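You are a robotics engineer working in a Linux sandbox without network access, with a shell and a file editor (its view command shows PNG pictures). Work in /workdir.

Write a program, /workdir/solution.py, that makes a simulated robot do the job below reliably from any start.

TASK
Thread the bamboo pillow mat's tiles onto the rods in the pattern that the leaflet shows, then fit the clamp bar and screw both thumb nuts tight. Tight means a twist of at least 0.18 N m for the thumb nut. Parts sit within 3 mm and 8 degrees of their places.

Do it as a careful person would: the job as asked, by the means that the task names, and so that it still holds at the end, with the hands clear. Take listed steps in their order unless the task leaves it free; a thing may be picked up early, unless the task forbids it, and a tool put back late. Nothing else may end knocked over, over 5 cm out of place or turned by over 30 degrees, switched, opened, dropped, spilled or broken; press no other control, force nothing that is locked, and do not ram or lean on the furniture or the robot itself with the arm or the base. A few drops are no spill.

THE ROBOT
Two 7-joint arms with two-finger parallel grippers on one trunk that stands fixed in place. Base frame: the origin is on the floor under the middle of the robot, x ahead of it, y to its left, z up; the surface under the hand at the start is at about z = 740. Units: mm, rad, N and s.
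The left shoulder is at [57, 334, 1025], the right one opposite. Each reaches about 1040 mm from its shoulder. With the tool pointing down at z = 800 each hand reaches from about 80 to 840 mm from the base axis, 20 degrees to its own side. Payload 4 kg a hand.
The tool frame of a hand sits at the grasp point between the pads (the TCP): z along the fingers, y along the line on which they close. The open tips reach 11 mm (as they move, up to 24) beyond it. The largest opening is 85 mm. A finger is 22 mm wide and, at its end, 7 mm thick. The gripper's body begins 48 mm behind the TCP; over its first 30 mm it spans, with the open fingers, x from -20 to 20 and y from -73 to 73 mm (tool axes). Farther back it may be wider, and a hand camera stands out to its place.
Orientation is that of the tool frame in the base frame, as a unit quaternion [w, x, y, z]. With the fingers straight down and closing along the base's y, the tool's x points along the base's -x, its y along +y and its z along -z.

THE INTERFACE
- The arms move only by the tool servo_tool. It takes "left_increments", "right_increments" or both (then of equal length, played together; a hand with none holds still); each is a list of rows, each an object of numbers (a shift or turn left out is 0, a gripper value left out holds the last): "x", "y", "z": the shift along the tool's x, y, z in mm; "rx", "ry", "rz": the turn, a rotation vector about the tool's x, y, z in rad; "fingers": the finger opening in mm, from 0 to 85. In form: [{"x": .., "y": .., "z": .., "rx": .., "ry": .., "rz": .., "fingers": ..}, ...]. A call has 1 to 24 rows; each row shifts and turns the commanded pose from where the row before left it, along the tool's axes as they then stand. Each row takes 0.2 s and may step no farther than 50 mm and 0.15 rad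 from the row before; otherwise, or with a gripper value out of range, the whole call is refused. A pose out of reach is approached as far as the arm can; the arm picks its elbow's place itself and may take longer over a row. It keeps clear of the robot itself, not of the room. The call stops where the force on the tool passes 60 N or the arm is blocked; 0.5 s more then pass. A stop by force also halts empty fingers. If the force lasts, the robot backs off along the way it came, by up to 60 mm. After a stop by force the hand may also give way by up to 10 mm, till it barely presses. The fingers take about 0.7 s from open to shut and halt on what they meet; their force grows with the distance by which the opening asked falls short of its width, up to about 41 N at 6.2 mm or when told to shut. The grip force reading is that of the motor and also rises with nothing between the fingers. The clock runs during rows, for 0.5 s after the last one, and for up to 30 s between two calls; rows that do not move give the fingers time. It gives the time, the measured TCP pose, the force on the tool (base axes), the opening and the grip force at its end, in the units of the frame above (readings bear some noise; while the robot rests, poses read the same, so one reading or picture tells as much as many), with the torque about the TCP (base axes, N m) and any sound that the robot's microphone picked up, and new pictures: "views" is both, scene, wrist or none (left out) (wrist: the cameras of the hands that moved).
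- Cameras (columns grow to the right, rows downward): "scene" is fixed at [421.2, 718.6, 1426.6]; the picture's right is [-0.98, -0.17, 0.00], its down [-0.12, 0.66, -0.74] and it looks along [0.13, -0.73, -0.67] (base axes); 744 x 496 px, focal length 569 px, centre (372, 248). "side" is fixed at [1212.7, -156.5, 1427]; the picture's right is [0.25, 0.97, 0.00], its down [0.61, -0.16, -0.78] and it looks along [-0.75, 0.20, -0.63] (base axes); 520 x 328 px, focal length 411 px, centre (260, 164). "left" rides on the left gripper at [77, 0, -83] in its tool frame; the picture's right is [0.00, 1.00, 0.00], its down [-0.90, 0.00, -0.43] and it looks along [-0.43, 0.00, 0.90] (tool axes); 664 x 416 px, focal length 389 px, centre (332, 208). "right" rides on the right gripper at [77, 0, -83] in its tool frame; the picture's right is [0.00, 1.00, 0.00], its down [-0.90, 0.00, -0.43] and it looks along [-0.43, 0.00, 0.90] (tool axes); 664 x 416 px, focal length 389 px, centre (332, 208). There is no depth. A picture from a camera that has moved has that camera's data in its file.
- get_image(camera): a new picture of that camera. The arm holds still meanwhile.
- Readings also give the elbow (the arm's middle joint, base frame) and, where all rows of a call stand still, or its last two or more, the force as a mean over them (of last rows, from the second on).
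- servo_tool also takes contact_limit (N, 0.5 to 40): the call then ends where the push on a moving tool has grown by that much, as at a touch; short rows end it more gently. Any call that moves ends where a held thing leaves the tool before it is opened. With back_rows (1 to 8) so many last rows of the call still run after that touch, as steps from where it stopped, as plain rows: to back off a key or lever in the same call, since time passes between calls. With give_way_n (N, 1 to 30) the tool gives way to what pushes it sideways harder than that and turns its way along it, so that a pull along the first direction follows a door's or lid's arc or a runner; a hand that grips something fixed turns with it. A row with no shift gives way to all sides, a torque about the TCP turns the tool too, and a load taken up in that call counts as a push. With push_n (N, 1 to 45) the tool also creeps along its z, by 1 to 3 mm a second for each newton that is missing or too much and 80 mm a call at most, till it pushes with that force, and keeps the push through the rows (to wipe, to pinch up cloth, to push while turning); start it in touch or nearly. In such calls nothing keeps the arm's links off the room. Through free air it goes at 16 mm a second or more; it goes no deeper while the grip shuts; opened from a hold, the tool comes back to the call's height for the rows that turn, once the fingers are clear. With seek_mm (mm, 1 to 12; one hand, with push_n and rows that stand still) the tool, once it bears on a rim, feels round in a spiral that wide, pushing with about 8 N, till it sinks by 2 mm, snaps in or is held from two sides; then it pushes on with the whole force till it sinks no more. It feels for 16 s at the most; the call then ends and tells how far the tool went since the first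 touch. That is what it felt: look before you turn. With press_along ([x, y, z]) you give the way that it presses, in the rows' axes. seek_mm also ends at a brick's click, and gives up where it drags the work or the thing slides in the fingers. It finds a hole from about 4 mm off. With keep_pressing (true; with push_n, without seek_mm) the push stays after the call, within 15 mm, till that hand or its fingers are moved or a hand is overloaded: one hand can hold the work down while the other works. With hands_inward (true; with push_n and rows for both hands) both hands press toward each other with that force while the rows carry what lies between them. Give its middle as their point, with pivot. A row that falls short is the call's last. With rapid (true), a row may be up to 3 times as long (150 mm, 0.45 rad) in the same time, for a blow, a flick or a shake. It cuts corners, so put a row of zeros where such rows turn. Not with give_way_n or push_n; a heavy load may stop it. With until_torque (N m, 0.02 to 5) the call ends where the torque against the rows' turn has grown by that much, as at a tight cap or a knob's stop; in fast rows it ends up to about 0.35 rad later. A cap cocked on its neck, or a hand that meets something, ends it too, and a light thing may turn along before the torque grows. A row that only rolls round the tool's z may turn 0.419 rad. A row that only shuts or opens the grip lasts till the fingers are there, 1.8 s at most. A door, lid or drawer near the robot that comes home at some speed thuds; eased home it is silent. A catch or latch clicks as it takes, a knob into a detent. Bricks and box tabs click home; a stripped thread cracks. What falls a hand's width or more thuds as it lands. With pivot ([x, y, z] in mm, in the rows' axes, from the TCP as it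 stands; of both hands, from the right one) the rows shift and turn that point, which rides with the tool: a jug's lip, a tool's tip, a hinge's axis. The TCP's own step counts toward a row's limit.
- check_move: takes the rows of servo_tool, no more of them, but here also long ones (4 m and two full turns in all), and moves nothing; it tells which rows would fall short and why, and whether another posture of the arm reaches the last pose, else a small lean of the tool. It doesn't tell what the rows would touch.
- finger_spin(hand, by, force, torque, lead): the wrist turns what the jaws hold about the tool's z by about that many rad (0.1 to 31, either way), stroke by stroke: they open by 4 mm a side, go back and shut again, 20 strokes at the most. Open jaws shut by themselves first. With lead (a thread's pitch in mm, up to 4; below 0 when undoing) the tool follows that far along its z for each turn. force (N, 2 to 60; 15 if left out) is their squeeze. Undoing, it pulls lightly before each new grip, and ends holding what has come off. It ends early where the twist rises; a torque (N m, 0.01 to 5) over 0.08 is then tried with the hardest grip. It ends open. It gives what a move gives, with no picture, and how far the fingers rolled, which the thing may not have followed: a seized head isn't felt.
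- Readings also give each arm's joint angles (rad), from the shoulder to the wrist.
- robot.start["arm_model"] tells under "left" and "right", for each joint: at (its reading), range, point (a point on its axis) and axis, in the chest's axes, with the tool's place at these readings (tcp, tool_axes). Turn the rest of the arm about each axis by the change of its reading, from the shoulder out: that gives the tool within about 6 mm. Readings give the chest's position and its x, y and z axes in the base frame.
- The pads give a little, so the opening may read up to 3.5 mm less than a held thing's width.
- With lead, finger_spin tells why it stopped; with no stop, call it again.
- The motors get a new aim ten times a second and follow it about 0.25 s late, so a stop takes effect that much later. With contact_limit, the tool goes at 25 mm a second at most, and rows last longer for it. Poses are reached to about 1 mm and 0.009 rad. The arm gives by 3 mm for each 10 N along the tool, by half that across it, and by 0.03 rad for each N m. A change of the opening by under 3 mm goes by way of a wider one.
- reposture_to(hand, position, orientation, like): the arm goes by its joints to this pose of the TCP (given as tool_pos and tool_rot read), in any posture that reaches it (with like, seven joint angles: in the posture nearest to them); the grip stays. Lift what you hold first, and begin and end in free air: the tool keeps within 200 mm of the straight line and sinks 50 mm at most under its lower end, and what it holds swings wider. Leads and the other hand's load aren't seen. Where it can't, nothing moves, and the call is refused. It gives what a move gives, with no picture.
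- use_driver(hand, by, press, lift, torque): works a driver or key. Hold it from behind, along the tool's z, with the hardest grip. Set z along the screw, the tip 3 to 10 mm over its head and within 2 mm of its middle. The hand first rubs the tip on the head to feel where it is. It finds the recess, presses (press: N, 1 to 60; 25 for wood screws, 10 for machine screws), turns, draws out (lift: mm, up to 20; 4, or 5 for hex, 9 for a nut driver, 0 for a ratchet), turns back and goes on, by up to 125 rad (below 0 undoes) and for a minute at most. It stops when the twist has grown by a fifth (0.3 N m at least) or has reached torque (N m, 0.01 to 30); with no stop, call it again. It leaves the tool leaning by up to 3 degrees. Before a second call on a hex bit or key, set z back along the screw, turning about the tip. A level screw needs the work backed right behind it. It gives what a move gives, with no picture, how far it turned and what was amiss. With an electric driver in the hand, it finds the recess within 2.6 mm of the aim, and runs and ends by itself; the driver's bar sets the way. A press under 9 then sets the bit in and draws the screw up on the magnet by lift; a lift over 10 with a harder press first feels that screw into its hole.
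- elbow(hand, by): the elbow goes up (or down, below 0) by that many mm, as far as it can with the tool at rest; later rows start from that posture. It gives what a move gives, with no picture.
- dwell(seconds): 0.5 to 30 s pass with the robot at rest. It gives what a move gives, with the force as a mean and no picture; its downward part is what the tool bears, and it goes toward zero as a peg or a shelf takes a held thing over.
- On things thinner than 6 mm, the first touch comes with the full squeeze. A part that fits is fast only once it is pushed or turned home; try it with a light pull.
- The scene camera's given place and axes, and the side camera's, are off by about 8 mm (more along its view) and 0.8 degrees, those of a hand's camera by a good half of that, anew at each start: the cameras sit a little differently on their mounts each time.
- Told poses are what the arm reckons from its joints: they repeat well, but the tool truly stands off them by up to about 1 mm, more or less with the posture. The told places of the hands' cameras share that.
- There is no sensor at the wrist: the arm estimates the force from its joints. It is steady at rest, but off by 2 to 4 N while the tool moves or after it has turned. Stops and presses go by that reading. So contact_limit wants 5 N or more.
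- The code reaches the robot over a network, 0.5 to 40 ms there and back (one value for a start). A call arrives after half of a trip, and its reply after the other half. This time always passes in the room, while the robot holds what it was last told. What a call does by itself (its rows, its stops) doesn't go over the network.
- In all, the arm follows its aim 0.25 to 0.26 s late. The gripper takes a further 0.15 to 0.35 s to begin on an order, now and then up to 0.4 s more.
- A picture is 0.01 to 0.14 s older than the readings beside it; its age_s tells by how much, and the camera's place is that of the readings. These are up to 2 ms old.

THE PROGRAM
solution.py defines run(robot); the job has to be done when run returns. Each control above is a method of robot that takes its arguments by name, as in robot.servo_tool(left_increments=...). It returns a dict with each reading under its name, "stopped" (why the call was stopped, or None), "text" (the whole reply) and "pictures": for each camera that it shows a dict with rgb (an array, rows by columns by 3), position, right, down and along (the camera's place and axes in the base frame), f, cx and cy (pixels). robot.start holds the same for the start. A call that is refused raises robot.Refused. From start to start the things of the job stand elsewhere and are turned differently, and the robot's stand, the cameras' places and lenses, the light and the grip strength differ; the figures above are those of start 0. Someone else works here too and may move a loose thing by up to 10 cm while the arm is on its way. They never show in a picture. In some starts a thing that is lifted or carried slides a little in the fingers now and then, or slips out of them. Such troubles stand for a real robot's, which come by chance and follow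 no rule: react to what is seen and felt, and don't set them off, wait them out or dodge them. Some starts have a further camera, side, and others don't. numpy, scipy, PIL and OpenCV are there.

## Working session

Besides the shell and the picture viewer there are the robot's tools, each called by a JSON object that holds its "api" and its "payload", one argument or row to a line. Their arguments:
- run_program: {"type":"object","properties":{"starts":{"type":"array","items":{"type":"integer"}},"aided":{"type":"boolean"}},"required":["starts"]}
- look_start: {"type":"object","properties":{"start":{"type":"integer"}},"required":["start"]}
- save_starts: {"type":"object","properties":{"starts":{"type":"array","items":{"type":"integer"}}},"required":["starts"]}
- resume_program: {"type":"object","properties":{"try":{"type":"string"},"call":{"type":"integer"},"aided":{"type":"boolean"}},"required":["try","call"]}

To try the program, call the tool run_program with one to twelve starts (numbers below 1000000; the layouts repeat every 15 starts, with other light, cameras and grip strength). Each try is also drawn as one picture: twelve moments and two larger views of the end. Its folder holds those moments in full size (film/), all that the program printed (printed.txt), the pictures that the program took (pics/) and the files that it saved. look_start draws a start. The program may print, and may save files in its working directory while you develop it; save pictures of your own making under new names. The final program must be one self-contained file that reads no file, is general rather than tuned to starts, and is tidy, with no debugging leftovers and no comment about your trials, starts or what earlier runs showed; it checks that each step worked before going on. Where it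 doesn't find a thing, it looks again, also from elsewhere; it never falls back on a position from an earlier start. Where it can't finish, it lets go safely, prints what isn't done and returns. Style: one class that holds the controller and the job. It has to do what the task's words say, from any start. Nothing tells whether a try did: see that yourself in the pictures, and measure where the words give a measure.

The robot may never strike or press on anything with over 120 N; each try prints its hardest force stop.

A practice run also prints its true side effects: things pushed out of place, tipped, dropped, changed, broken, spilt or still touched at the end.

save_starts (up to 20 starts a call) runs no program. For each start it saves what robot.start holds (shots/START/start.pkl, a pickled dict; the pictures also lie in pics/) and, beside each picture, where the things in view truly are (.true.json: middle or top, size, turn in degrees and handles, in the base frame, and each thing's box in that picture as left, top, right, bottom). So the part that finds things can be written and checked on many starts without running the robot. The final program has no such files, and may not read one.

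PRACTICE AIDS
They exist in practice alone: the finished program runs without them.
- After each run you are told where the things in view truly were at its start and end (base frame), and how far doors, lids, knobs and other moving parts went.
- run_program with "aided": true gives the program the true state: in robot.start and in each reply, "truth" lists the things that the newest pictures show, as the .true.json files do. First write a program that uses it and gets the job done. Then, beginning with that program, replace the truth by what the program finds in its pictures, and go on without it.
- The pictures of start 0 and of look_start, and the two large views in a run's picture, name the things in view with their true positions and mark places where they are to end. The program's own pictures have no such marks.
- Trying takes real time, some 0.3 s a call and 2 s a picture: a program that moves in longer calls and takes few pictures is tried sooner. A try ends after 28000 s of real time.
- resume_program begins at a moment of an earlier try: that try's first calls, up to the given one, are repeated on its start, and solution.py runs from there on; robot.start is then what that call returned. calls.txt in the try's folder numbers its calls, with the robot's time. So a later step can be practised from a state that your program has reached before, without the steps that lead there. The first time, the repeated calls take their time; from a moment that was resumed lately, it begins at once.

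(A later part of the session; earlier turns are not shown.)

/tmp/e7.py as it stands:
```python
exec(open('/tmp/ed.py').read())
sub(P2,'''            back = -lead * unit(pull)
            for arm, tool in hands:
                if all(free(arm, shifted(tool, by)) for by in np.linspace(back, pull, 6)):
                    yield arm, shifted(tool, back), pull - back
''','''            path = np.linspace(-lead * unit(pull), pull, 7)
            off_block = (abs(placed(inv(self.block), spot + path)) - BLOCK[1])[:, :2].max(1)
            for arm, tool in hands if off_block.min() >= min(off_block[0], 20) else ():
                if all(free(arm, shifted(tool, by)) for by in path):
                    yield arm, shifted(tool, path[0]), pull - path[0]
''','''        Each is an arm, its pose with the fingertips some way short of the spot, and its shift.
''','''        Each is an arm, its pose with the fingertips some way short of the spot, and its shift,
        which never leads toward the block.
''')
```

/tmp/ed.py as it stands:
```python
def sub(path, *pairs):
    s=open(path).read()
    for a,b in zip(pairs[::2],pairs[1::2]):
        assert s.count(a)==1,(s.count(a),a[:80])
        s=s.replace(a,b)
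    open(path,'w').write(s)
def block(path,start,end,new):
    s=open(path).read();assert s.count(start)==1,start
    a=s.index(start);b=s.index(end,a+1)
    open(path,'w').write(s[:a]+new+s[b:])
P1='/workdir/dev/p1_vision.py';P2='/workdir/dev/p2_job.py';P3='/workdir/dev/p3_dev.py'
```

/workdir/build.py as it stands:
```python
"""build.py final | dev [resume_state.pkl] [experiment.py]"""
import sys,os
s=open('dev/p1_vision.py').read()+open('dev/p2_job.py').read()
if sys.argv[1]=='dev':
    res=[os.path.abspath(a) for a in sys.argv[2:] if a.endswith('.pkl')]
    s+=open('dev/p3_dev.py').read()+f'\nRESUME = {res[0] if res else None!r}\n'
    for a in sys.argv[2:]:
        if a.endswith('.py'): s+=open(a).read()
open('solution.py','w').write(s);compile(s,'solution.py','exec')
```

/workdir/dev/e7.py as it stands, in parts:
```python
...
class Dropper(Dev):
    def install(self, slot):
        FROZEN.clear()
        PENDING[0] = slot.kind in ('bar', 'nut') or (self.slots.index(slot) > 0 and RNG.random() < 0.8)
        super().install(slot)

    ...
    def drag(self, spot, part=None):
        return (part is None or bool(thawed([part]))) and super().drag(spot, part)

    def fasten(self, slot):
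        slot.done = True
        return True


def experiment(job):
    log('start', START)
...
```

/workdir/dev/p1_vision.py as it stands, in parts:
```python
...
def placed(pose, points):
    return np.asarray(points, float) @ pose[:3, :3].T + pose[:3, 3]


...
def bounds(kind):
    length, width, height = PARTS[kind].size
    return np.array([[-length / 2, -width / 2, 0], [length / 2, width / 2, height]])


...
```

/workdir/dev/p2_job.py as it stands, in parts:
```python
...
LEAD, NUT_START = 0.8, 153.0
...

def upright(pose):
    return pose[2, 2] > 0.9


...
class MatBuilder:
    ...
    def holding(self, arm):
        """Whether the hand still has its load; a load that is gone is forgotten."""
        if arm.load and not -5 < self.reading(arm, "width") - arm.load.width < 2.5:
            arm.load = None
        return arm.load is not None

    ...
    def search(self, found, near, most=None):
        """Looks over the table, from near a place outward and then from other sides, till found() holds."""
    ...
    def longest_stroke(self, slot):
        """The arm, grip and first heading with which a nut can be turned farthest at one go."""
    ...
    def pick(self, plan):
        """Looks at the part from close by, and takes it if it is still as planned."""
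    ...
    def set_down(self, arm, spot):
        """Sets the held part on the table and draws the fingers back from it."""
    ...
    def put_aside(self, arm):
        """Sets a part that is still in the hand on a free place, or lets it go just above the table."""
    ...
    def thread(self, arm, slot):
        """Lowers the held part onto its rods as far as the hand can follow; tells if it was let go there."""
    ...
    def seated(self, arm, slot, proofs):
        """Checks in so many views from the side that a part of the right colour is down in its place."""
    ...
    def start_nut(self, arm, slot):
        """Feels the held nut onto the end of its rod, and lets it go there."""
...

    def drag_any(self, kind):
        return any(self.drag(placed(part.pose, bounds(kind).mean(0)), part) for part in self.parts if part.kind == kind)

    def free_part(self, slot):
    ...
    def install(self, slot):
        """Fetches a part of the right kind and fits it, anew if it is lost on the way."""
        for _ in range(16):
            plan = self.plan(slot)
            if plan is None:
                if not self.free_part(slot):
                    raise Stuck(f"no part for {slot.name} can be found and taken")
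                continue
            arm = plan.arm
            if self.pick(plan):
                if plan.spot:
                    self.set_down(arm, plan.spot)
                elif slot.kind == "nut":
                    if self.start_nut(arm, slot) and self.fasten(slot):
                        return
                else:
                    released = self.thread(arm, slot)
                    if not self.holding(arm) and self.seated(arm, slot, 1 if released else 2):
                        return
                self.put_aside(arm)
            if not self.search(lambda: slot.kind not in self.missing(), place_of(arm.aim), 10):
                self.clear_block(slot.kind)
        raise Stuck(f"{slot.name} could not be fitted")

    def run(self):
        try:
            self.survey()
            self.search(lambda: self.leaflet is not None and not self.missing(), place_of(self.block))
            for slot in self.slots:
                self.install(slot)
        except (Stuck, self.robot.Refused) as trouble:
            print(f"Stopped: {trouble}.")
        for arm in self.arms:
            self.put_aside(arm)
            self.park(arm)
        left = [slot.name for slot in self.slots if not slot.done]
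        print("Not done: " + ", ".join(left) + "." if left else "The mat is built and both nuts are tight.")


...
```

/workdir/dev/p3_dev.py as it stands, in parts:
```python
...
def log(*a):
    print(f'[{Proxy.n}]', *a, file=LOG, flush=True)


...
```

```bash
cd /workdir && cat > /tmp/e1.py <<'EOF'
exec(open('/tmp/ed.py').read())
sub(P2,
'''    def fasten(self, slot):
        """Runs the nut down its rod stroke by stroke in a light grip, and tightens it in a hard one."""
        stroke = self.longest_stroke(slot)
        arm = stroke.arm
        for gap in [NUT_START - slot.z] + 5 * [LEAD]:
''','''    def fasten(self, slot, travel):
        """Runs the nut so far down its rod, stroke by stroke in a light grip, and tightens it in a hard one."""
        stroke = self.longest_stroke(slot)
        arm = stroke.arm
        for gap in [travel] + 5 * [LEAD]:
''',
'''    def drag_any(self, kind):
        return any(self.drag(placed(part.pose, bounds(kind).mean(0)), part) for part in self.parts if part.kind == kind)
''','''    def drag_any(self, kind):
        return any(self.drag(middle_of(part), part) for part in self.parts if part.kind == kind)
''',
'''        for _ in range(16):
            plan = self.plan(slot)
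''','''        missed = []
        for _ in range(16):
            plan = self.plan(slot)
''',
'''            arm = plan.arm
            if self.pick(plan):
                if plan.spot:
                    self.set_down(arm, plan.spot)
                elif slot.kind == "nut":
                    if self.start_nut(arm, slot) and self.fasten(slot):
                        return
                else:
                    released = self.thread(arm, slot)
                    if not self.holding(arm) and self.seated(arm, slot, 1 if released else 2):
                        return
                self.put_aside(arm)
''','''            arm, spot = plan.arm, middle_of(plan.part)
            if sum(norm(spot - other) < 25 for other in missed) > 2 and self.drag(spot, plan.part):
                missed = []
            elif not self.pick(plan):
                missed.append(spot)
            elif plan.spot:
                self.set_down(arm, plan.spot)
            elif self.fit_held(arm, slot):
                return
            self.put_aside(arm)
''',
'''    def install(self, slot):
''','''    def fit_held(self, arm, slot):
        """Fits the held part; tells if it is in its place."""
        if slot.kind == "nut":
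            return self.start_nut(arm, slot) and self.fasten(slot, NUT_START - slot.z)
        released = self.thread(arm, slot)
        return not self.holding(arm) and self.seated(arm, slot, 1 if released else 2)

    def install(self, slot):
''',
'''                self.install(slot)
        except''','''                self.install(slot)
            # The second nut may have taken some of the load off the first.
            self.fasten(self.slots[-2], 0)
        except''',
'''def upright(pose):
''','''def middle_of(part):
    return placed(part.pose, bounds(part.kind).mean(0))


def upright(pose):
''')
sub('/workdir/dev/e7.py','def fasten(self, slot):','def fasten(self, slot, travel):')
EOF
python3 /tmp/e1.py && python3 build.py dev dev/e7.py && sed -n '/def fit_held/,$p' dev/p2_job.py
```

```text
    def fit_held(self, arm, slot):
        """Fits the held part; tells if it is in its place."""
        if slot.kind == "nut":
            return self.start_nut(arm, slot) and self.fasten(slot, NUT_START - slot.z)
        released = self.thread(arm, slot)
        return not self.holding(arm) and self.seated(arm, slot, 1 if released else 2)

    def install(self, slot):
        """Fetches a part of the right kind and fits it, anew if it is lost on the way."""
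        missed = []
        for _ in range(16):
            plan = self.plan(slot)
            if plan is None:
                if not self.free_part(slot):
                    raise Stuck(f"no part for {slot.name} can be found and taken")
                continue
            arm, spot = plan.arm, middle_of(plan.part)
            if sum(norm(spot - other) < 25 for other in missed) > 2 and self.drag(spot, plan.part):
                missed = []
            elif not self.pick(plan):
                missed.append(spot)
            elif plan.spot:
                self.set_down(arm, plan.spot)
            elif self.fit_held(arm, slot):
                return
            self.put_aside(arm)
            if not self.search(lambda: slot.kind not in self.missing(), place_of(arm.aim), 10):
                self.clear_block(slot.kind)
        raise Stuck(f"{slot.name} could not be fitted")

    def run(self):
        try:
            self.survey()
            self.search(lambda: self.leaflet is not None and not self.missing(), place_of(self.block))
            for slot in self.slots:
                self.install(slot)
            # The second nut may have taken some of the load off the first.
            self.fasten(self.slots[-2], 0)
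        except (Stuck, self.robot.Refused) as trouble:
            print(f"Stopped: {trouble}.")
        for arm in self.arms:
            self.put_aside(arm)
            self.park(arm)
        left = [slot.name for slot in self.slots if not slot.done]
        print("Not done: " + ", ".join(left) + "." if left else "The mat is built and both nuts are tight.")


def run(robot):
    MatBuilder(robot).run()
```

```bash
cd /workdir && sed -i 's/def fasten(self, slot, travel):/def fasten(self, slot, distance):/; s/for gap in \[travel\] + 5/for gap in [distance] + 5/' dev/p2_job.py dev/e7.py && python3 build.py dev dev/e7.py && cp dev/p2_job.py bak/p2_019.py && cp dev/p1_vision.py bak/p1_019.py; df -h /workdir | tail -1; du -sh runs
```

```text
/dev/vda        252G  4.1G   78G   5% /
2.3G	runs
```

{"api": "run_program", "payload": {
  "starts": [109,112,115,116,117,118,119,93]
}}

```text
start 109: the program ran to its end; ended at 1078 s after 477 calls; force stops 0; side effects: none; picture: runs/019_start109/film.png
truly, at the start (base frame, mm): threading block middle [550.0, 45.0, 820.0], turned -90.0 degrees; bamboo tile middle [464.0, 37.0, 755.0], turned 45.0 degrees; bamboo tile middle [662.0, -268.0, 755.0], turned -121.0 degrees; bamboo tile middle [674.0, 316.0, 755.0], turned -19.0 degrees; half tile middle [343.0, -183.0, 755.0], turned -105.0 degrees; bamboo tile middle [529.0, 269.0, 755.0], turned 53.0 degrees; bamboo tile middle [469.0, 375.0, 755.0], turned -74.0 degrees; bamboo tile middle [540.0, -262.0, 755.0], turned 146.0 degrees; half tile middle [472.0, 299.0, 755.0], turned -8.0 degrees; bamboo tile middle [669.0, 251.0, 755.0], turned 72.0 degrees; bamboo tile middle [593.0, -168.0, 755.0], turned -145.0 degrees; bamboo tile middle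 [415.0, -103.0, 755.0], turned 70.0 degrees; half tile middle [485.0, -159.0, 755.0], turned -155.0 degrees; bamboo tile middle [631.0, 198.0, 755.0], turned -178.0 degrees; bamboo tile middle [433.0, -22.0, 755.0], turned 141.0 degrees; bamboo tile middle [833.0, 288.0, 755.0], turned 15.0 degrees
truly, at the end (base frame, mm): threading block middle [550.0, 45.0, 820.0], turned -90.0 degrees; bamboo tile middle [550.0, 83.0, 861.0], turned 90.0 degrees; bamboo tile middle [550.0, 58.0, 831.0], turned -90.0 degrees; bamboo tile middle [550.0, 109.0, 771.0], turned -90.0 degrees; half tile middle [550.0, 122.0, 861.0], turned -90.0 degrees; bamboo tile middle [550.0, 83.0, 801.0], turned -90.0 degrees; bamboo tile middle [550.0, 57.0, 771.0], turned -90.0 degrees; bamboo tile middle [550.0, 109.0, 831.0], turned -90.0 degrees; half tile middle [550.0, -34.0, 771.0], turned -90.0 degrees; bamboo tile middle [550.0, 31.0, 861.0], turned -90.0 degrees; bamboo tile middle [549.0, 32.0, 801.0], turned -90.0 degrees; bamboo tile middle [550.0, -20.0, 801.0], turned 90.0 degrees; half tile middle [549.0, -33.0, 831.0], turned -90.0 degrees; bamboo tile middle [551.0, 6.0, 771.0], turned 90.0 degrees; bamboo tile middle [550.0, 6.0, 831.0], turned 90.0 degrees; bamboo tile middle [549.0, -20.0, 861.0], turned -91.0 degrees
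The mat is built and both nuts are tight.

start 112: the program ran to its end; ended at 1008 s after 444 calls; force stops 0; side effects: none; picture: runs/019_start112/film.png
truly, at the start (base frame, mm): threading block middle [615.0, 77.0, 820.0], turned 89.0 degrees; bamboo tile middle [472.0, 199.0, 755.0], turned 11.0 degrees; bamboo tile middle [583.0, -141.0, 755.0], turned 167.0 degrees; bamboo tile middle [600.0, 311.0, 755.0], turned -59.0 degrees; half tile middle [772.0, 33.0, 755.0], turned 76.0 degrees; bamboo tile middle [618.0, 242.0, 755.0], turned 43.0 degrees; bamboo tile middle [531.0, 357.0, 755.0], turned 158.0 degrees; bamboo tile middle [729.0, -92.0, 755.0], turned -41.0 degrees; half tile middle [363.0, 419.0, 755.0], turned -18.0 degrees; bamboo tile middle [363.0, 150.0, 755.0], turned -70.0 degrees; bamboo tile middle [750.0, -202.0, 755.0], turned 52.0 degrees; bamboo tile middle [641.0, -269.0, 755.0], turned -167.0 degrees; half tile middle [509.0, 135.0, 755.0], turned -61.0 degrees; bamboo tile middle [508.0, -63.0, 755.0], turned -101.0 degrees; bamboo tile middle [660.0, 295.0, 755.0], turned 166.0 degrees; bamboo tile middle [454.0, 82.0, 755.0], turned -27.0 degrees
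truly, at the end (base frame, mm): threading block middle [615.0, 77.0, 820.0], turned 89.0 degrees; bamboo tile middle [615.0, 12.0, 831.0], turned -92.0 degrees; bamboo tile middle [616.0, 63.0, 831.0], turned 89.0 degrees; bamboo tile middle [616.0, 142.0, 801.0], turned -91.0 degrees; half tile middle [614.0, -1.0, 861.0], turned 89.0 degrees; bamboo tile middle [616.0, 90.0, 801.0], turned -91.0 degrees; bamboo tile middle [615.0, 64.0, 771.0], turned 89.0 degrees; bamboo tile middle [616.0, 91.0, 861.0], turned 89.0 degrees; half tile middle [616.0, 156.0, 771.0], turned -92.0 degrees; bamboo tile middle [617.0, 116.0, 771.0], turned -90.0 degrees; bamboo tile middle [617.0, 142.0, 861.0], turned 89.0 degrees; bamboo tile middle [615.0, 38.0, 861.0], turned -91.0 degrees; half tile middle [617.0, 156.0, 831.0], turned -91.0 degrees; bamboo tile middle [616.0, 115.0, 831.0], turned -91.0 degrees; bamboo tile middle [614.0, 12.0, 771.0], turned 87.0 degrees; bamboo tile middle [615.0, 39.0, 801.0], turned -91.0 degrees
The mat is built and both nuts are tight.

start 115: the program ran to its end; ended at 1058 s after 466 calls; force stops 0; side effects: none; picture: runs/019_start115/film.png
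truly, at the start (base frame, mm): threading block middle [549.0, 3.0, 820.0], turned -98.0 degrees; bamboo tile middle [765.0, -340.0, 755.0], turned 140.0 degrees; bamboo tile middle [405.0, -31.0, 755.0], turned 115.0 degrees; bamboo tile middle [384.0, 293.0, 755.0], turned 12.0 degrees; half tile middle [612.0, -184.0, 755.0], turned 116.0 degrees; bamboo tile middle [309.0, 150.0, 755.0], turned 35.0 degrees; bamboo tile middle [753.0, 255.0, 755.0], turned -135.0 degrees; bamboo tile middle [614.0, -339.0, 755.0], turned 99.0 degrees; half tile middle [611.0, 213.0, 755.0], turned 112.0 degrees; bamboo tile middle [462.0, 219.0, 755.0], turned -160.0 degrees; bamboo tile middle [507.0, -231.0, 755.0], turned 105.0 degrees; bamboo tile middle [692.0, -183.0, 755.0], turned 65.0 degrees; half tile middle [537.0, -140.0, 755.0], turned -151.0 degrees; bamboo tile middle [604.0, 282.0, 755.0], turned 130.0 degrees; bamboo tile middle [344.0, -101.0, 755.0], turned 25.0 degrees; bamboo tile middle [496.0, 160.0, 755.0], turned -121.0 degrees
truly, at the end (base frame, mm): threading block middle [550.0, 3.0, 820.0], turned -98.0 degrees; bamboo tile middle [548.0, -10.0, 861.0], turned -98.0 degrees; bamboo tile middle [548.0, -11.0, 801.0], turned 82.0 degrees; bamboo tile middle [545.0, -36.0, 771.0], turned -97.0 degrees; half tile middle [539.0, -76.0, 831.0], turned -98.0 degrees; bamboo tile middle [551.0, 15.0, 771.0], turned 82.0 degrees; bamboo tile middle [541.0, -63.0, 861.0], turned 82.0 degrees; bamboo tile middle [554.0, 41.0, 861.0], turned 82.0 degrees; half tile middle [539.0, -76.0, 771.0], turned 85.0 degrees; bamboo tile middle [540.0, -61.0, 801.0], turned 82.0 degrees; bamboo tile middle [552.0, 15.0, 831.0], turned 82.0 degrees; bamboo tile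 middle [544.0, -36.0, 831.0], turned 82.0 degrees; half tile middle [560.0, 79.0, 861.0], turned -98.0 degrees; bamboo tile middle [558.0, 67.0, 771.0], turned 82.0 degrees; bamboo tile middle [558.0, 68.0, 831.0], turned 82.0 degrees; bamboo tile middle [555.0, 41.0, 801.0], turned -98.0 degrees
The mat is built and both nuts are tight.

start 116: the program ran to its end; ended at 1059 s after 471 calls; force stops 0; side effects: none; picture: runs/019_start116/film.png
truly, at the start (base frame, mm): threading block middle [403.0, 28.0, 820.0], turned -159.0 degrees; bamboo tile middle [674.0, 81.0, 755.0], turned 5.0 degrees; bamboo tile middle [445.0, -245.0, 755.0], turned 42.0 degrees; bamboo tile middle [604.0, 263.0, 755.0], turned 49.0 degrees; half tile middle [578.0, -7.0, 755.0], turned -128.0 degrees; bamboo tile middle [408.0, 203.0, 755.0], turned 122.0 degrees; bamboo tile middle [448.0, 382.0, 755.0], turned -88.0 degrees; bamboo tile middle [619.0, -219.0, 755.0], turned -139.0 degrees; half tile middle [385.0, 361.0, 755.0], turned 145.0 degrees; bamboo tile middle [727.0, 409.0, 755.0], turned -79.0 degrees; bamboo tile middle [779.0, -125.0, 755.0], turned 115.0 degrees; bamboo tile middle [801.0, -201.0, 755.0], turned 103.0 degrees; half tile middle [569.0, -56.0, 755.0], turned -179.0 degrees; bamboo tile middle [412.0, 146.0, 755.0], turned 156.0 degrees; bamboo tile middle [597.0, 44.0, 755.0], turned -145.0 degrees; bamboo tile middle [704.0, -68.0, 755.0], turned -172.0 degrees
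truly, at the end (base frame, mm): threading block middle [402.0, 28.0, 820.0], turned -159.0 degrees; bamboo tile middle [463.0, 51.0, 771.0], turned 21.0 degrees; bamboo tile middle [390.0, 24.0, 801.0], turned 21.0 degrees; bamboo tile middle [365.0, 15.0, 831.0], turned 20.0 degrees; half tile middle [330.0, 1.0, 831.0], turned -160.0 degrees; bamboo tile middle [415.0, 33.0, 771.0], turned -160.0 degrees; bamboo tile middle [439.0, 42.0, 801.0], turned 20.0 degrees; bamboo tile middle [342.0, 5.0, 801.0], turned -159.0 degrees; half tile middle [328.0, 1.0, 771.0], turned -160.0 degrees; bamboo tile middle [439.0, 42.0, 861.0], turned 21.0 degrees; bamboo tile middle [341.0, 5.0, 861.0], turned -160.0 degrees; bamboo tile middle [391.0, 24.0, 861.0], turned -160.0 degrees; half tile middle [476.0, 56.0, 861.0], turned -160.0 degrees; bamboo tile middle [366.0, 14.0, 771.0], turned -159.0 degrees; bamboo tile middle [462.0, 51.0, 831.0], turned -160.0 degrees; bamboo tile middle [415.0, 34.0, 831.0], turned -159.0 degrees
The mat is built and both nuts are tight.

start 117: the program ran to its end; ended at 1240 s after 581 calls; force stops 0; side effects: none; picture: runs/019_start117/film.png
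truly, at the start (base frame, mm): threading block middle [681.0, 36.0, 820.0], turned -91.0 degrees; bamboo tile middle [876.0, -144.0, 755.0], turned -160.0 degrees; bamboo tile middle [503.0, -261.0, 755.0], turned 134.0 degrees; bamboo tile middle [661.0, 369.0, 755.0], turned 150.0 degrees; half tile middle [555.0, -150.0, 755.0], turned -165.0 degrees; bamboo tile middle [562.0, 67.0, 755.0], turned 73.0 degrees; bamboo tile middle [762.0, 327.0, 755.0], turned -65.0 degrees; bamboo tile middle [604.0, -200.0, 755.0], turned 47.0 degrees; half tile middle [761.0, 228.0, 755.0], turned -168.0 degrees; bamboo tile middle [498.0, 106.0, 755.0], turned -5.0 degrees; bamboo tile middle [581.0, -24.0, 755.0], turned -171.0 degrees; bamboo tile middle [876.0, 60.0, 755.0], turned -18.0 degrees; half tile middle [751.0, -103.0, 755.0], turned -11.0 degrees; bamboo tile middle [557.0, 226.0, 755.0], turned 164.0 degrees; bamboo tile middle [570.0, -89.0, 755.0], turned -110.0 degrees; bamboo tile middle [447.0, 295.0, 755.0], turned -18.0 degrees
truly, at the end (base frame, mm): threading block middle [681.0, 36.0, 820.0], turned -91.0 degrees; bamboo tile middle [681.0, 23.0, 861.0], turned -91.0 degrees; bamboo tile middle [679.0, -29.0, 861.0], turned -91.0 degrees; bamboo tile middle [680.0, -4.0, 771.0], turned 90.0 degrees; half tile middle [679.0, -43.0, 771.0], turned -89.0 degrees; bamboo tile middle [680.0, 23.0, 801.0], turned 90.0 degrees; bamboo tile middle [680.0, 49.0, 771.0], turned -91.0 degrees; bamboo tile middle [680.0, -30.0, 801.0], turned 88.0 degrees; half tile middle [679.0, -43.0, 831.0], turned 89.0 degrees; bamboo tile middle [682.0, 100.0, 831.0], turned -91.0 degrees; bamboo tile middle [680.0, 49.0, 831.0], turned 88.0 degrees; bamboo tile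 middle [681.0, 74.0, 861.0], turned -91.0 degrees; half tile middle [683.0, 113.0, 861.0], turned 89.0 degrees; bamboo tile middle [681.0, 100.0, 771.0], turned 88.0 degrees; bamboo tile middle [679.0, -3.0, 831.0], turned -91.0 degrees; bamboo tile middle [682.0, 74.0, 801.0], turned -91.0 degrees
The mat is built and both nuts are tight.

start 118: the program ran to its end; ended at 1120 s after 492 calls; force stops 0; side effects: none; picture: runs/019_start118/film.png
truly, at the start (base frame, mm): threading block middle [535.0, -213.0, 820.0], turned -91.0 degrees; bamboo tile middle [426.0, -467.0, 755.0], turned -31.0 degrees; bamboo tile middle [664.0, -290.0, 755.0], turned 162.0 degrees; bamboo tile middle [430.0, -27.0, 755.0], turned -19.0 degrees; half tile middle [413.0, -137.0, 755.0], turned -40.0 degrees; bamboo tile middle [587.0, 148.0, 755.0], turned 57.0 degrees; bamboo tile middle [671.0, 48.0, 755.0], turned -52.0 degrees; bamboo tile middle [354.0, -118.0, 755.0], turned -170.0 degrees; half tile middle [381.0, 142.0, 755.0], turned -129.0 degrees; bamboo tile middle [759.0, 194.0, 755.0], turned 141.0 degrees; bamboo tile middle [390.0, -78.0, 755.0], turned 1.0 degrees; bamboo tile middle [676.0, -347.0, 755.0], turned -162.0 degrees; half tile middle [421.0, -271.0, 755.0], turned -170.0 degrees; bamboo tile middle [698.0, -142.0, 755.0], turned -101.0 degrees; bamboo tile middle [654.0, -214.0, 755.0], turned 120.0 degrees; bamboo tile middle [569.0, 21.0, 755.0], turned 159.0 degrees
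truly, at the end (base frame, mm): threading block middle [535.0, -213.0, 820.0], turned -91.0 degrees; bamboo tile middle [534.0, -253.0, 771.0], turned 89.0 degrees; bamboo tile middle [536.0, -200.0, 771.0], turned -91.0 degrees; bamboo tile middle [534.0, -252.0, 831.0], turned 89.0 degrees; half tile middle [537.0, -134.0, 801.0], turned 91.0 degrees; bamboo tile middle [535.0, -200.0, 831.0], turned 88.0 degrees; bamboo tile middle [533.0, -278.0, 861.0], turned -91.0 degrees; bamboo tile middle [534.0, -279.0, 801.0], turned -91.0 degrees; half tile middle [536.0, -135.0, 861.0], turned -91.0 degrees; bamboo tile middle [534.0, -227.0, 861.0], turned 88.0 degrees; bamboo tile middle [534.0, -226.0, 801.0], turned 89.0 degrees; bamboo tile middle [536.0, -149.0, 771.0], turned -90.0 degrees; half tile middle [533.0, -291.0, 831.0], turned 88.0 degrees; bamboo tile middle [537.0, -148.0, 831.0], turned -92.0 degrees; bamboo tile middle [536.0, -175.0, 861.0], turned -92.0 degrees; bamboo tile middle [535.0, -173.0, 801.0], turned -91.0 degrees
The mat is built and both nuts are tight.

start 119: the program ran to its end; ended at 1133 s after 493 calls; force stops 0; side effects: none; picture: runs/019_start119/film.png
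truly, at the start (base frame, mm): threading block middle [648.0, -240.0, 820.0], turned -88.0 degrees; bamboo tile middle [747.0, -467.0, 755.0], turned -72.0 degrees; bamboo tile middle [523.0, -217.0, 755.0], turned 126.0 degrees; bamboo tile middle [616.0, -41.0, 755.0], turned 38.0 degrees; half tile middle [696.0, -87.0, 755.0], turned 74.0 degrees; bamboo tile middle [628.0, -93.0, 755.0], turned -168.0 degrees; bamboo tile middle [670.0, -27.0, 755.0], turned 89.0 degrees; bamboo tile middle [872.0, -363.0, 755.0], turned -20.0 degrees; half tile middle [601.0, 115.0, 755.0], turned 137.0 degrees; bamboo tile middle [436.0, 125.0, 755.0], turned 35.0 degrees; bamboo tile middle [528.0, -424.0, 755.0], turned -16.0 degrees; bamboo tile middle [817.0, -58.0, 755.0], turned 71.0 degrees; half tile middle [587.0, -488.0, 755.0], turned 68.0 degrees; bamboo tile middle [541.0, 63.0, 755.0], turned 13.0 degrees; bamboo tile middle [802.0, -267.0, 755.0], turned 53.0 degrees; bamboo tile middle [783.0, 145.0, 755.0], turned 115.0 degrees
truly, at the end (base frame, mm): threading block middle [648.0, -240.0, 820.0], turned -88.0 degrees; bamboo tile middle [649.0, -305.0, 801.0], turned 92.0 degrees; bamboo tile middle [649.0, -253.0, 801.0], turned -90.0 degrees; bamboo tile middle [646.0, -175.0, 771.0], turned 91.0 degrees; half tile middle [650.0, -317.0, 771.0], turned 91.0 degrees; bamboo tile middle [647.0, -226.0, 831.0], turned -88.0 degrees; bamboo tile middle [647.0, -201.0, 801.0], turned 92.0 degrees; bamboo tile middle [647.0, -201.0, 861.0], turned 92.0 degrees; half tile middle [650.0, -318.0, 831.0], turned -88.0 degrees; bamboo tile middle [647.0, -175.0, 831.0], turned 92.0 degrees; bamboo tile middle [647.0, -227.0, 771.0], turned 92.0 degrees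; bamboo tile middle [649.0, -252.0, 861.0], turned -88.0 degrees; half tile middle [645.0, -161.0, 801.0], turned 91.0 degrees; bamboo tile middle [649.0, -279.0, 771.0], turned 92.0 degrees; bamboo tile middle [650.0, -280.0, 831.0], turned 92.0 degrees; bamboo tile middle [649.0, -304.0, 861.0], turned 91.0 degrees
The mat is built and both nuts are tight.

start 93: the program ran to its end; ended at 1073 s after 490 calls; force stops 0; side effects: none; picture: runs/019_start93/film.png
truly, at the start (base frame, mm): threading block middle [589.0, -62.0, 820.0], turned -171.0 degrees; bamboo tile middle [721.0, -337.0, 755.0], turned 17.0 degrees; bamboo tile middle [835.0, -266.0, 755.0], turned 42.0 degrees; bamboo tile middle [646.0, 133.0, 755.0], turned -177.0 degrees; half tile middle [669.0, 87.0, 755.0], turned -127.0 degrees; bamboo tile middle [798.0, 120.0, 755.0], turned -65.0 degrees; bamboo tile middle [559.0, 42.0, 755.0], turned 99.0 degrees; bamboo tile middle [614.0, -172.0, 755.0], turned -66.0 degrees; half tile middle [706.0, 164.0, 755.0], turned 86.0 degrees; bamboo tile middle [542.0, 253.0, 755.0], turned 166.0 degrees; bamboo tile middle [692.0, -212.0, 755.0], turned -113.0 degrees; bamboo tile middle [768.0, -216.0, 755.0], turned -42.0 degrees; half tile middle [542.0, -221.0, 755.0], turned -69.0 degrees; bamboo tile middle [477.0, 72.0, 755.0], turned -27.0 degrees; bamboo tile middle [500.0, -172.0, 755.0], turned 85.0 degrees; bamboo tile middle [866.0, 281.0, 755.0], turned -32.0 degrees
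truly, at the end (base frame, mm): threading block middle [589.0, -63.0, 820.0], turned -171.0 degrees; bamboo tile middle [654.0, -53.0, 771.0], turned 8.0 degrees; bamboo tile middle [577.0, -65.0, 801.0], turned 8.0 degrees; bamboo tile middle [628.0, -56.0, 861.0], turned -171.0 degrees; half tile middle [511.0, -75.0, 831.0], turned -171.0 degrees; bamboo tile middle [601.0, -60.0, 831.0], turned 9.0 degrees; bamboo tile middle [628.0, -56.0, 801.0], turned 9.0 degrees; bamboo tile middle [551.0, -69.0, 771.0], turned 9.0 degrees; half tile middle [512.0, -74.0, 771.0], turned -171.0 degrees; bamboo tile middle [653.0, -52.0, 831.0], turned -171.0 degrees; bamboo tile middle [602.0, -61.0, 771.0], turned -171.0 degrees; bamboo tile middle [577.0, -65.0, 861.0], turned 9.0 degrees; half tile middle [666.0, -50.0, 801.0], turned -171.0 degrees; bamboo tile middle [551.0, -69.0, 831.0], turned 9.0 degrees; bamboo tile middle [525.0, -73.0, 801.0], turned -171.0 degrees; bamboo tile middle [526.0, -73.0, 861.0], turned 9.0 degrees
The mat is built and both nuts are tight.
```

```bash
cd /workdir && python3 dev/brief.py 019 | cut -c1-1500; grep -h END runs/019*/log.txt
```

```text
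## 019_start109  14 llrrrrrrllll [-0.2 -1.   9.4][-3.9  7.1  0.6] [ -0.1  -2.4 -14.3][ 2.   1.  -4.8] | [31]g L T940 seek[0.4,0.8,-79.8] off | [44]l L | [56]d L | [68]l L | [81]g L | [95]d L LOAD(T 0.55 0.87 [2.1, -0.1, 1.4] 13.0) T880 | [110]d R | [123]l R | [136]g R T939 seek[-0.5,0.0,-79.7] off | [150]l R T941 off | [164]d R | [177]l R | [190]g R | [203]l L | [216]l L | [230]d L0.50s-0.25 LOAD(T 0.57 0.81 [-0.4, -0.3, -2.0] -22.0) | [243]b L LOAD(T 0.72 0.87 [0.5, -0.2, -2.0] 2.0) | [264]n L T928 h160.3 seek[0.9,1.6,-6.8] h153.4 start_nut:True stroke:L 0 5.24 n53. n52.7 n51.9 n51.4 n50.6 n49.9 n49.5 n48.8 n48.6 release_twist:0.53 tighten:True fasten:True | [362]n R T922 h153.8 h153.8 start_nut:True stroke:R 0 5.24 n53.6 n53. n52.4 n51.6 n51.1 n50.7 n49.8 n49.5 n49. release_twist:0.10 release_twist:0.28 tighten:True fasten:True stroke:R 0 5.24 n49.1 release_twist:0.37 tighten:True fasten:True | END  [] t 1077.5 real 2468
## 019_start112  14 llrrrrrrllll [-1.6  0.9 -1.6][-3.3 -6.5 -1.2] [ 3.4  5.4 -4.2][ 2.4 -8.9 -2.1] | [33]g L T940 seek[0.3,-2.0,-79.8] off | [46]l L | [58]d L | [70]l L | [82]g L | [95]d L | [107]d L | [121]l L | [133]g L | [145]l L | [157]d L | [170]l L | [183]g R0.50 | [196]l R | [208]l R0.20 | [221]d R0.35 | [233]b L | [246]n L T922 h153.4 h153.4 start_nut:True stroke:L 0 5.24 n53.8 n53.2 n52.6 n51.5 n51.4 n50.7 n50.2 o n49.4 n49.3 release_twist:0.57 tighten:True fasten:True | [338]n L0.20 T923 h154.1 h154.1 start_nut:True stroke:L 0 5.24 n53.5 n52.9 n52.7 n51.8 n51.3 n50.5 n49.7 n49.2 n48.8 release_twist:0.57 tighten:True fasten:True stroke:L 0 5.24 n49.4 release_twist:0.29 tighten:True fasten:True | END  [] t 1007.9 real 2356
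## 019_start115  14 llrrrrrrllll [ 1.9  1.5 -0. ][-3.4 -7.3  4.6] [-3.  -0.2  8.7][-0.9 -0.1  0.5] | [32]g L | [44]l L | [57]d L | [69]l L | [81]g L | [94]d L | [106]d L | [119]l L | [132]g R | [147]l R T941 seek[0.1,4.2,-80.0] off | [160]d R | [172]l R | [184]g R0.20 | [196]l R | [208]l R0.50 | [221]d L | [236]b R T927 seek[1.1,-0.8,-23.7] | [252]n R pick:False L T922 h153.2 h153.2 start_nut:True stroke:L 0 5.24 n52.7 n51.8 n51.2 n51. n49.8 n49.3 n48.6 n48.1 n48. release_twist:0.39 tighten:True fasten:True | [354]n R pick:False R T927 h159.2 seek[-0.2,-0.1,-0.2] h153.0 start_nut:True stroke:R 0 5.24 n53.2 n52.5 n51.9 n51. n50.7 n49.9 n49.3 n48.8 n48.6 release_twist:0.30 tighten:True fasten:True stroke:R 0 5.24 n48.6 release_twist:0.41 tighten:True fasten:True | END  [] t 1057.7 real 2327
## 019_start116  14 lrrrrrllll [-3.   0.4 -3.5][-1.6 -1.7 -0.5] [-1.   0.4  4.9][ 1.9 -1.9 -0.1] | [33]g L T940 seek[-1.9,0.1,-80.3] off | [46]l L | [58]d L | [71]l L | [83]g L | [96]d L | [109]d R | [122]l R | [134]g R | [146]l R | [158]d R0.20 T925 seek[-0.4,-0.2,-43.1] | [172]l L | [186]g L | [198]l L LOAD(T 0.44 0.87 [0.9, 0.3, -2.7] 3.0) | [210]l R0.35s0.50 | [224]d R0.50s-0.50 T937 seek[0.2,0.6,-40.1] | [237]b L T928 seek[-1.7,0.0,-24.4] | [251]n L T928 h160.4 seek[0.8,-1.8,-6.7] h153.7 start_nut:True stroke:L 0 5.24 n53.5 n52.7 n52.2 n51.3 n50.7 n50.4 n49.7 n49. n48.5 release_twist:0.60 tighten:True fasten:True | [345]n R T921 h153.5 h153.5 start_nut:True stroke:R 0 5.24 n54.6 n53.7 n53.7 n53. n52.4 n51.8 n51.2 n50.2 n50.1 release_twist:0.60 tighten:True fasten:True stroke:R 0 5.24 n48.3 release_twist:0.15 release_twist:0.18 release_twist:0.16 release_twist:0.41 tighten:True fasten:True o | END  [] t 1059.3 real 2412
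## 019_start117  14 llrrrrrrllll [ 1.2  1.2 -4. ][ 3.8 -6.5  5.6] [-3.6  3.5  0.7][11.6  4.9  2.7] | [32]g R0.20 | [46]l L | [59]d L0.20 | [71]l L0.35 | [83]g L | [95]d L T855 | [108]d L0.20 | [121]l R0.20 | [134]g L0.35 | [147]l L | [159]d L0.35 | [172]l L0.35 | [184]g R0.20+relay sd L T939 seek[0.5,2.0,-54.4] | [213]l L0.50 T924 seek[-0.8,0.3,-40.2] | [226]l R0.50 LOAD(T 0.55 0.84 [0.3, 0.2, 1.7] 6.0) | [239]d R0.20 | [252]b L0.50s0.25 | [265]n L0.20 T928 h159.9 seek[-0.9,2.0,-7.0] h153.0 start_nut:True stroke:L 0 4.71 n54.1 n54.1 n53.4 n52.7 n52.3 n51.5 n51.1 n50.4 n49.9 n50.1 release_twist:0.17 release_twist:0.20 release_twist:0.41 tighten:True fasten:True | [377]n R0.20 o o T927 h159.4 seek[-0.4,-0.1,-0.1] h153.4 start_nut:True stroke:R 0.20 2.62 n54.3 n53.7 n53.5 n53.1 n52.5 n52.3 n52.3 n51.8 n51.3 n51.4 n50.6 n50.6 n50.5 n50.2 n49.9 n49.7 tighten:False n49.3 n49.2 n48.8 n49.2 release_twist:0.30 tighten:True fasten:True stroke:L 0 4.71 n49.4 release_twist:0.41 tighten:True fasten:True | END  [] t 1240.0 real 2819
## 019_start118  14 rrrrrrllll [ 2.6  4.4 -1.5][ 3.1 -1.8 -6.3] [ 3.4 -4.8 -6.5][ 3.2  3.7 -1.5] | [33]g R T940 seek[0.2,-2.7,-79.7] off | [47]l R | [60]d R | [72]l R | [85]g R | [98]d R | [110]d R-0.20 T927 seek[-1.5,-1.1,-78.6] off | [123]l R | [135]g R | [148]l R | [160]d R0.20 T861 | [174]l R | [187]g R T940 seek[0.2,-0.5,-53.8] | [200]l R | [214]l L0.35 | [227]d L0.50 b1.0 find_block:None b1.0 T935 seek[0.1,1.0,-0.1] off o | [244]b R o | [257]n R T929 h160.8 seek[0.9,2.9,-7.0] h153.6 start_nut:True stroke:R 0 5.24 n53.5 n53.2 n52.4 n51.3 n51. n50.1 n49.7 n48.8 n48.9 release_twist:0.61 tighten:True fasten:True | [365]n L-0.55 LOAD(T 0.74 0.87 [-0.3, -2.8, 0.2] -0.0) b0.56 b0.6 b0.88 find_block:None b0.68 T921 h152.9 h152.9 off start_nut:True stroke:R 0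 5.24 n53.6 n52.8 n52.1 n51.6 n50.8 n49.9 n49.6 n49. n48.8 release_twist:0.48 tighten:True fasten:True stroke:R 0 5.24 n48.7 release_twist:0.40 tighten:True fasten:True o | END  [] t 1120.3 real 2547
## 019_start119  14 rrrrrrllll [-4.4  1.1 -8.1][-3.6  2.7 -0.1] [ 0.4 -5.3 -5.3][ 2.5 -4.3  1.4] | [32]g R T939 seek[-1.1,-2.0,-80.0] off | [46]l R | [59]d R | [72]l R T851 | [86]g R | [99]d R | [111]d R T925 seek[-0.7,-1.6,-80.5] off | [125]l R | [140]g R T940 seek[-0.5,-0.7,-79.7] off | [155]l R | [168]d R0.20s-0.25 | [181]l R0.20 T902 | [194]g R0.20 | [207]l R0.35 | [220]l R-0.55 T893 | [235]d L0.20+relay LOAD(T 0.96 0.96 [0.8, 1.6, 0.2] 0.0) sd R | [261]b R0.35 | [274]n R T921 h152.8 h152.8 start_nut:True stroke:R 0 5.24 n53.3 n52.5 n51.6 n51.2 n50.8 n50.1 n49.1 n48.5 n48.8 release_twist:0.42 tighten:True fasten:True | [366]n L+relay sd R T921 h153.4 h153.4 start_nut:True stroke:R 0 5.24 n52.8 n52.3 n51.7 n51.1 n50.5 n49.8 n49.1 n48.5 n48.4 release_twist:0.22 release_twist:0.31 tighten:True fasten:True stroke:R 0 5.24 n48.3 release_twist:0.40 tighten:True fasten:True | END  [] t 1132.9 real 2407
## 019_start93  14 llrrrrrrllll [-1.6 -0.  12.7][ 4.4 -2.9  2.7] [-4.3 -1.8  2.4][ 1.3 -0.1  4.4] | [32]g L | [44]l R | [57]d R T929 seek[-4.2,-0.8,-79.6] off | [70]l R T928 seek[-0.8,-0.5,-79.5] off | [83]g R | [95]d R | [108]d R0.35 | [120]l R | [132]g L | [146]l L0.20 | [158]d L0.35 T863 | [171]l L | [184]g L0.20 | [196]l L0.20 | [208]l R0.20 T927 seek[-0.8,-0.6,-40.4] | [223]d L0.50 T936 seek[-1.6,-0.8,-54.4] | [237]b L0.50 T928 seek[-0.2,0.7,-10.0] | [250]n L0.20 T928 h159.8 seek[0.2,-2.4,-7.3] h152.6 start_nut:True stroke:R 0 5.24 n53.7 n53.8 n53.3 n52.4 n51.8 n50.9 n50.5 n50. n49.8 release_twist:0.27 tighten:True fasten:True | [356]n R T929 h161.2 seek[0.4,1.6,-6.8] h154.4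 start_nut:True stroke:R 0 5.24 n55. n54.7 n54.5 n53.5 n52.5 n52.1 n51.4 n51. n50.8 release_twist:0.27 release_twist:0.28 tighten:True fasten:True stroke:R 0 5.24 n49.6 release_twist:0.27 release_twist:0.28 tighten:True fasten:True | END  [] t 1072.6 real 2542
[477] END [] t 1077.5 real 2468
[444] END [] t 1007.9 real 2356
[466] END [] t 1057.7 real 2327
[471] END [] t 1059.3 real 2412
[581] END [] t 1240.0 real 2819
[492] END [] t 1120.3 real 2547
[493] END [] t 1132.9 real 2407
[490] END [] t 1072.6 real 2542
```

```bash
cd /workdir && cat > dev/ends.py <<'EOF'
import sys,glob,cv2,numpy as np
ims=[]
for d in sorted(glob.glob(f'/workdir/runs/{sys.argv[1]}*')):
    im=cv2.imread(d+'/film.png')[600:,:640]
    cv2.putText(im,d.split('start')[-1],(10,390),0,1,(0,0,255),2)
    ims.append(im)
print(len(ims), ims[0].shape)
EOF
python3 dev/ends.py 019; ls runs/019_start109 runs/019_start109/film
```

```text
8 (400, 640, 3)
runs/019_start109:
calls.txt
film
film.png
log.txt
pics
printed.txt
shots.pkl
solution.py
state110.pkl
state123.pkl
state136.pkl
state150.pkl
state164.pkl
state177.pkl
state190.pkl
state203.pkl
state216.pkl
state230.pkl
state243.pkl
state264.pkl
state31.pkl
state362.pkl
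state44.pkl
state56.pkl
state68.pkl
state81.pkl
state95.pkl

runs/019_start109/film:
00_0s.png
01_42s.png
02_75s.png
03_125s.png
04_182s.png
05_254s.png
06_319s.png
07_451s.png
08_633s.png
09_825s.png
10_919s.png
11_1078s.png
```

```bash
cd /workdir && cat > dev/tw.py <<'EOF'
import sys,re,glob
for d in sorted(glob.glob(f'/workdir/runs/{sys.argv[1]}*')):
    print('##',d.split('/')[-1]);cur=[]
    for l in open(d+'/log.txt'):
        if ' NUT ' in l: cur=[]
        m=re.search(r'\. (\d+) \[\] <\S+ \S+ (\S+) y(\S+)>.*Tz (\S+) w (\S+) g (\S+)',l)
        if m: cur.append(f'{float(m[4]):.2f}'[:].replace('0.','.')+'/'+m[5][1:] if float(m[5])<30 else f'open{float(m[4]):.2f}'); g=m[6]
        if 'release_twist' in l: cur.append('=>'+l.split()[-1])
        if ' tighten ' in l: print('  ',' '.join(cur[1:]))
EOF
python3 dev/tw.py 019 | cut -c1-900
```

```text
## 019_start109
   .39/6.3 .15/6.0 .14/6.0 .18/5.2 .43/5.2 .33/4.9 .54/4.9 .37/4.9 .43/4.9 .40/5.2 .34/5.2 .49/5.2 .45/5.2 .48/5.2 .70/5.2 open0.25 =>0.53 open0.17
   .13/6.9 .04/6.3 .21/6.0 .15/5.5 .00/5.2 .26/4.9 open0.13 =>0.10 .26/4.9 .30/4.9 .38/4.9 .50/4.9 .59/4.9 open0.29 =>0.28 open0.30
   .23/6.9 .13/6.9 .13/6.9 .11/6.9 .20/6.3 .19/6.0 -.09/5.5 .01/5.2 .22/4.9 .48/5.2 open0.07 =>0.37 open0.06
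## 019_start112
   .21/5.5 .32/5.5 .46/5.5 .46/5.5 .37/5.5 .50/5.5 .30/5.5 .42/5.5 .60/5.5 open-0.16 =>0.57 open-0.17
   .36/5.2 .28/5.2 .36/5.2 .34/5.2 .14/5.2 .52/5.2 .51/5.2 .54/5.2 .35/5.2 .48/5.2 .45/5.2 .62/5.5 open0.10 =>0.57 open0.05
   .35/6.9 open-0.23 =>0.29 open-0.24
## 019_start115
   .08/6.2 .01/6.2 -.02/5.8 -.03/5.5 .16/5.1 .20/4.7 .24/4.7 .26/4.7 .29/5.1 .33/5.1 .38/5.1 .45/5.1 open0.05 =>0.39 open0.05
   .30/7.0 open0.04 =>0.30 open0.00
   .18/7.0 .05/6.2 -.02/6.2 -.05/5.8 -.15/5.5 .18/5.1 .40/5.1 .40/5.1 .37/5.1 .45/5.1 open-0.04 =>0.41 open-0.03
## 019_start116
   -.09/5.6 .16/5.2 .32/4.8 .20/5.2 .18/5.2 .32/5.2 .41/5.2 .32/5.2 .25/5.2 .18/5.2 .62/5.2 open0.09 =>0.60 open0.11
   .13/6.0 .16/5.2 .34/4.8 .52/5.2 .52/5.2 .45/5.2 .51/5.2 .57/5.2 .47/5.2 .59/5.2 .89/5.2 open0.28 =>0.60 open0.28
   .26/6.8 .11/6.8 .24/6.8 .32/6.8 .09/6.8 -.12/6.4 -.08/6.0 -.09/5.6 -.05/5.2 .19/4.8 .52/5.2 open0.08 =>0.15 .07/5.2 .67/5.2 open0.25 =>0.18 .42/5.2 .54/5.2 .52/5.6 .49/6.0 open0.11 =>0.16 .15/6.0 .57/6.4 open0.23 =>0.41 open0.22
## 019_start117
   .14/5.2 .13/4.8 .18/4.8 .16/4.8 .21/4.8 .15/5.2 .28/5.2 .27/5.2 .31/5.2 open-0.03 =>0.17 -.01/5.2 .24/5.2 .30/5.2 .35/5.2 .35/5.2 .36/5.2 .45/5.2 open0.04 =>0.20 .13/5.2 .41/5.5 .38/5.9 open-0.01 =>0.41 open0.01
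   .03/6.9 .00/6.9 .09/6.9 .06/6.9 .09/6.9 .00/6.9 .07/6.9 .00/6.9 .03/6.9 .08/6.9 .10/6.9 .02/6.9 .06/6.9 .07/6.9 .17/6.9 .04/6.9 .04/6.9 .08/6.2 .12/6.2 .05/6.2 .12/6.2 .13/6.2 .06/6.2 -.05/6.2 .04/6.2 .07/5.9 .05/5.5 .06/5.2 .10/5.2 .09/5.2 .16/5.2 .12/5.2 open0.12
   .08/6.9 .21/6.9 .19/6.9 .13/6.9 .18/6.9 .27/6.9 open-0.05 =>0.30 open-0.04
   .64/5.5 .49/5.9 .46/6.2 open0.12 =>0.41 open0.15
## 019_start118
   .25/6.8 .19/6.8 .28/6.8 .21/6.8 .18/6.8 .25/6.8 .17/6.8 .29/6.8 .20/6.8 .21/6.8 .24/6.8 .15/6.8 .16/6.8 .21/6.4 .10/6.4 .01/6.0 -.05/5.6 .14/5.2 .26/5.2 .34/5.2 .39/5.2 .46/5.2 .44/5.2 .57/5.2 open0.07 =>0.61 open0.09
   .03/5.6 .13/5.2 .15/4.8 .24/4.8 .14/4.8 .30/4.8 .30/4.8 .26/4.8 .29/5.2 .18/5.2 .26/5.2 .32/5.2 .25/5.2 .36/5.2 .32/5.2 .48/5.2 open-0.04 =>0.48 open-0.03
   .17/6.8 .19/6.8 .20/6.4 -.01/6.0 .03/6.0 -.02/5.2 .25/4.8 .52/5.2 open0.06 =>0.40 open0.09
## 019_start119
   .09/6.5 .19/6.5 .00/6.5 .22/6.5 .09/6.5 .35/6.5 .37/6.5 .39/6.5 .64/6.5 open0.15 =>0.42 open0.10
   -.17/6.5 -.24/6.5 -.31/6.1 -.47/5.7 -.22/5.4 .05/5.0 -.16/5.0 -.16/5.0 -.11/5.0 .09/5.4 .17/5.4 open-0.27 =>0.22 -.30/5.4 .15/5.4 open-0.22 =>0.31 open-0.29
   .14/6.5 .07/6.1 .09/5.7 -.08/5.4 .26/5.0 .32/5.4 .25/5.4 .46/5.4 open0.00 =>0.40 open0.01
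## 019_start93
   .00/6.4 -.11/6.4 .09/6.4 .05/6.8 .02/6.8 -.12/6.8 -.34/6.8 .05/6.8 -.06/6.8 -.12/6.8 -.16/6.4 -.21/6.0 -.33/5.5 -.20/5.3 -.26/4.9 -.06/5.3 .09/5.3 .10/5.3 .04/5.3 .18/5.3 .16/5.3 -.16/5.3 -.11/5.5 open-0.32 =>0.27 open-0.36
   -.01/6.4 .11/6.4 .15/6.4 .17/6.4 .11/6.4 .03/6.8 .05/6.8 -.07/6.8 .03/6.8 .02/6.8 -.02/6.8 -.01/6.8 -.14/6.4 -.16/6.0 -.23/6.0 -.20/5.3 .09/4.9 -.05/5.3 .10/5.3 .21/5.3 .07/5.3 .12/5.3 .13/5.5 open-0.11 =>0.27 -.14/5.5 .01/6.0 .09/6.4 open-0.17 =>0.28 open-0.15
   -.01/6.4 .06/6.4 -.12/6.0 -.18/5.5 -.10/5.3 .15/5.3 .24/5.3 .24/5.5 .24/6.0 open0.04 =>0.27 .08/6.0 .31/6.4 .14/6.4 .19/6.8 open-0.09 =>0.28 open-0.13
```

```bash
cd /workdir && cat > dev/ends.py <<'EOF'
import sys,glob,cv2,numpy as np
ims=[]
for d in sorted(glob.glob(f'/workdir/runs/{sys.argv[1]}*')):
    im=cv2.imread(sorted(glob.glob(d+'/film/*.png'))[-1])
    print(im.shape,end=' ')
    im=cv2.imread(d+'/film.png')[600:,:640].copy()
    cv2.putText(im,d.split('start')[-1],(10,390),0,1,(0,0,255),2)
    ims.append(im)
while len(ims)%2: ims.append(0*ims[0])
cv2.imwrite('/workdir/v/a.png',np.vstack([np.hstack(ims[i:i+2]) for i in range(0,len(ims),2)]))
EOF
python3 dev/ends.py 019_start11; ls runs/019_start109/pics | tail -8
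```

```text
(400, 640, 3) (400, 640, 3) (400, 640, 3) (400, 640, 3) (400, 640, 3) (400, 640, 3) 478_right.json
478_right.png
486_right.json
486_right.png
495_right.json
495_right.png
514_right.json
514_right.png
```

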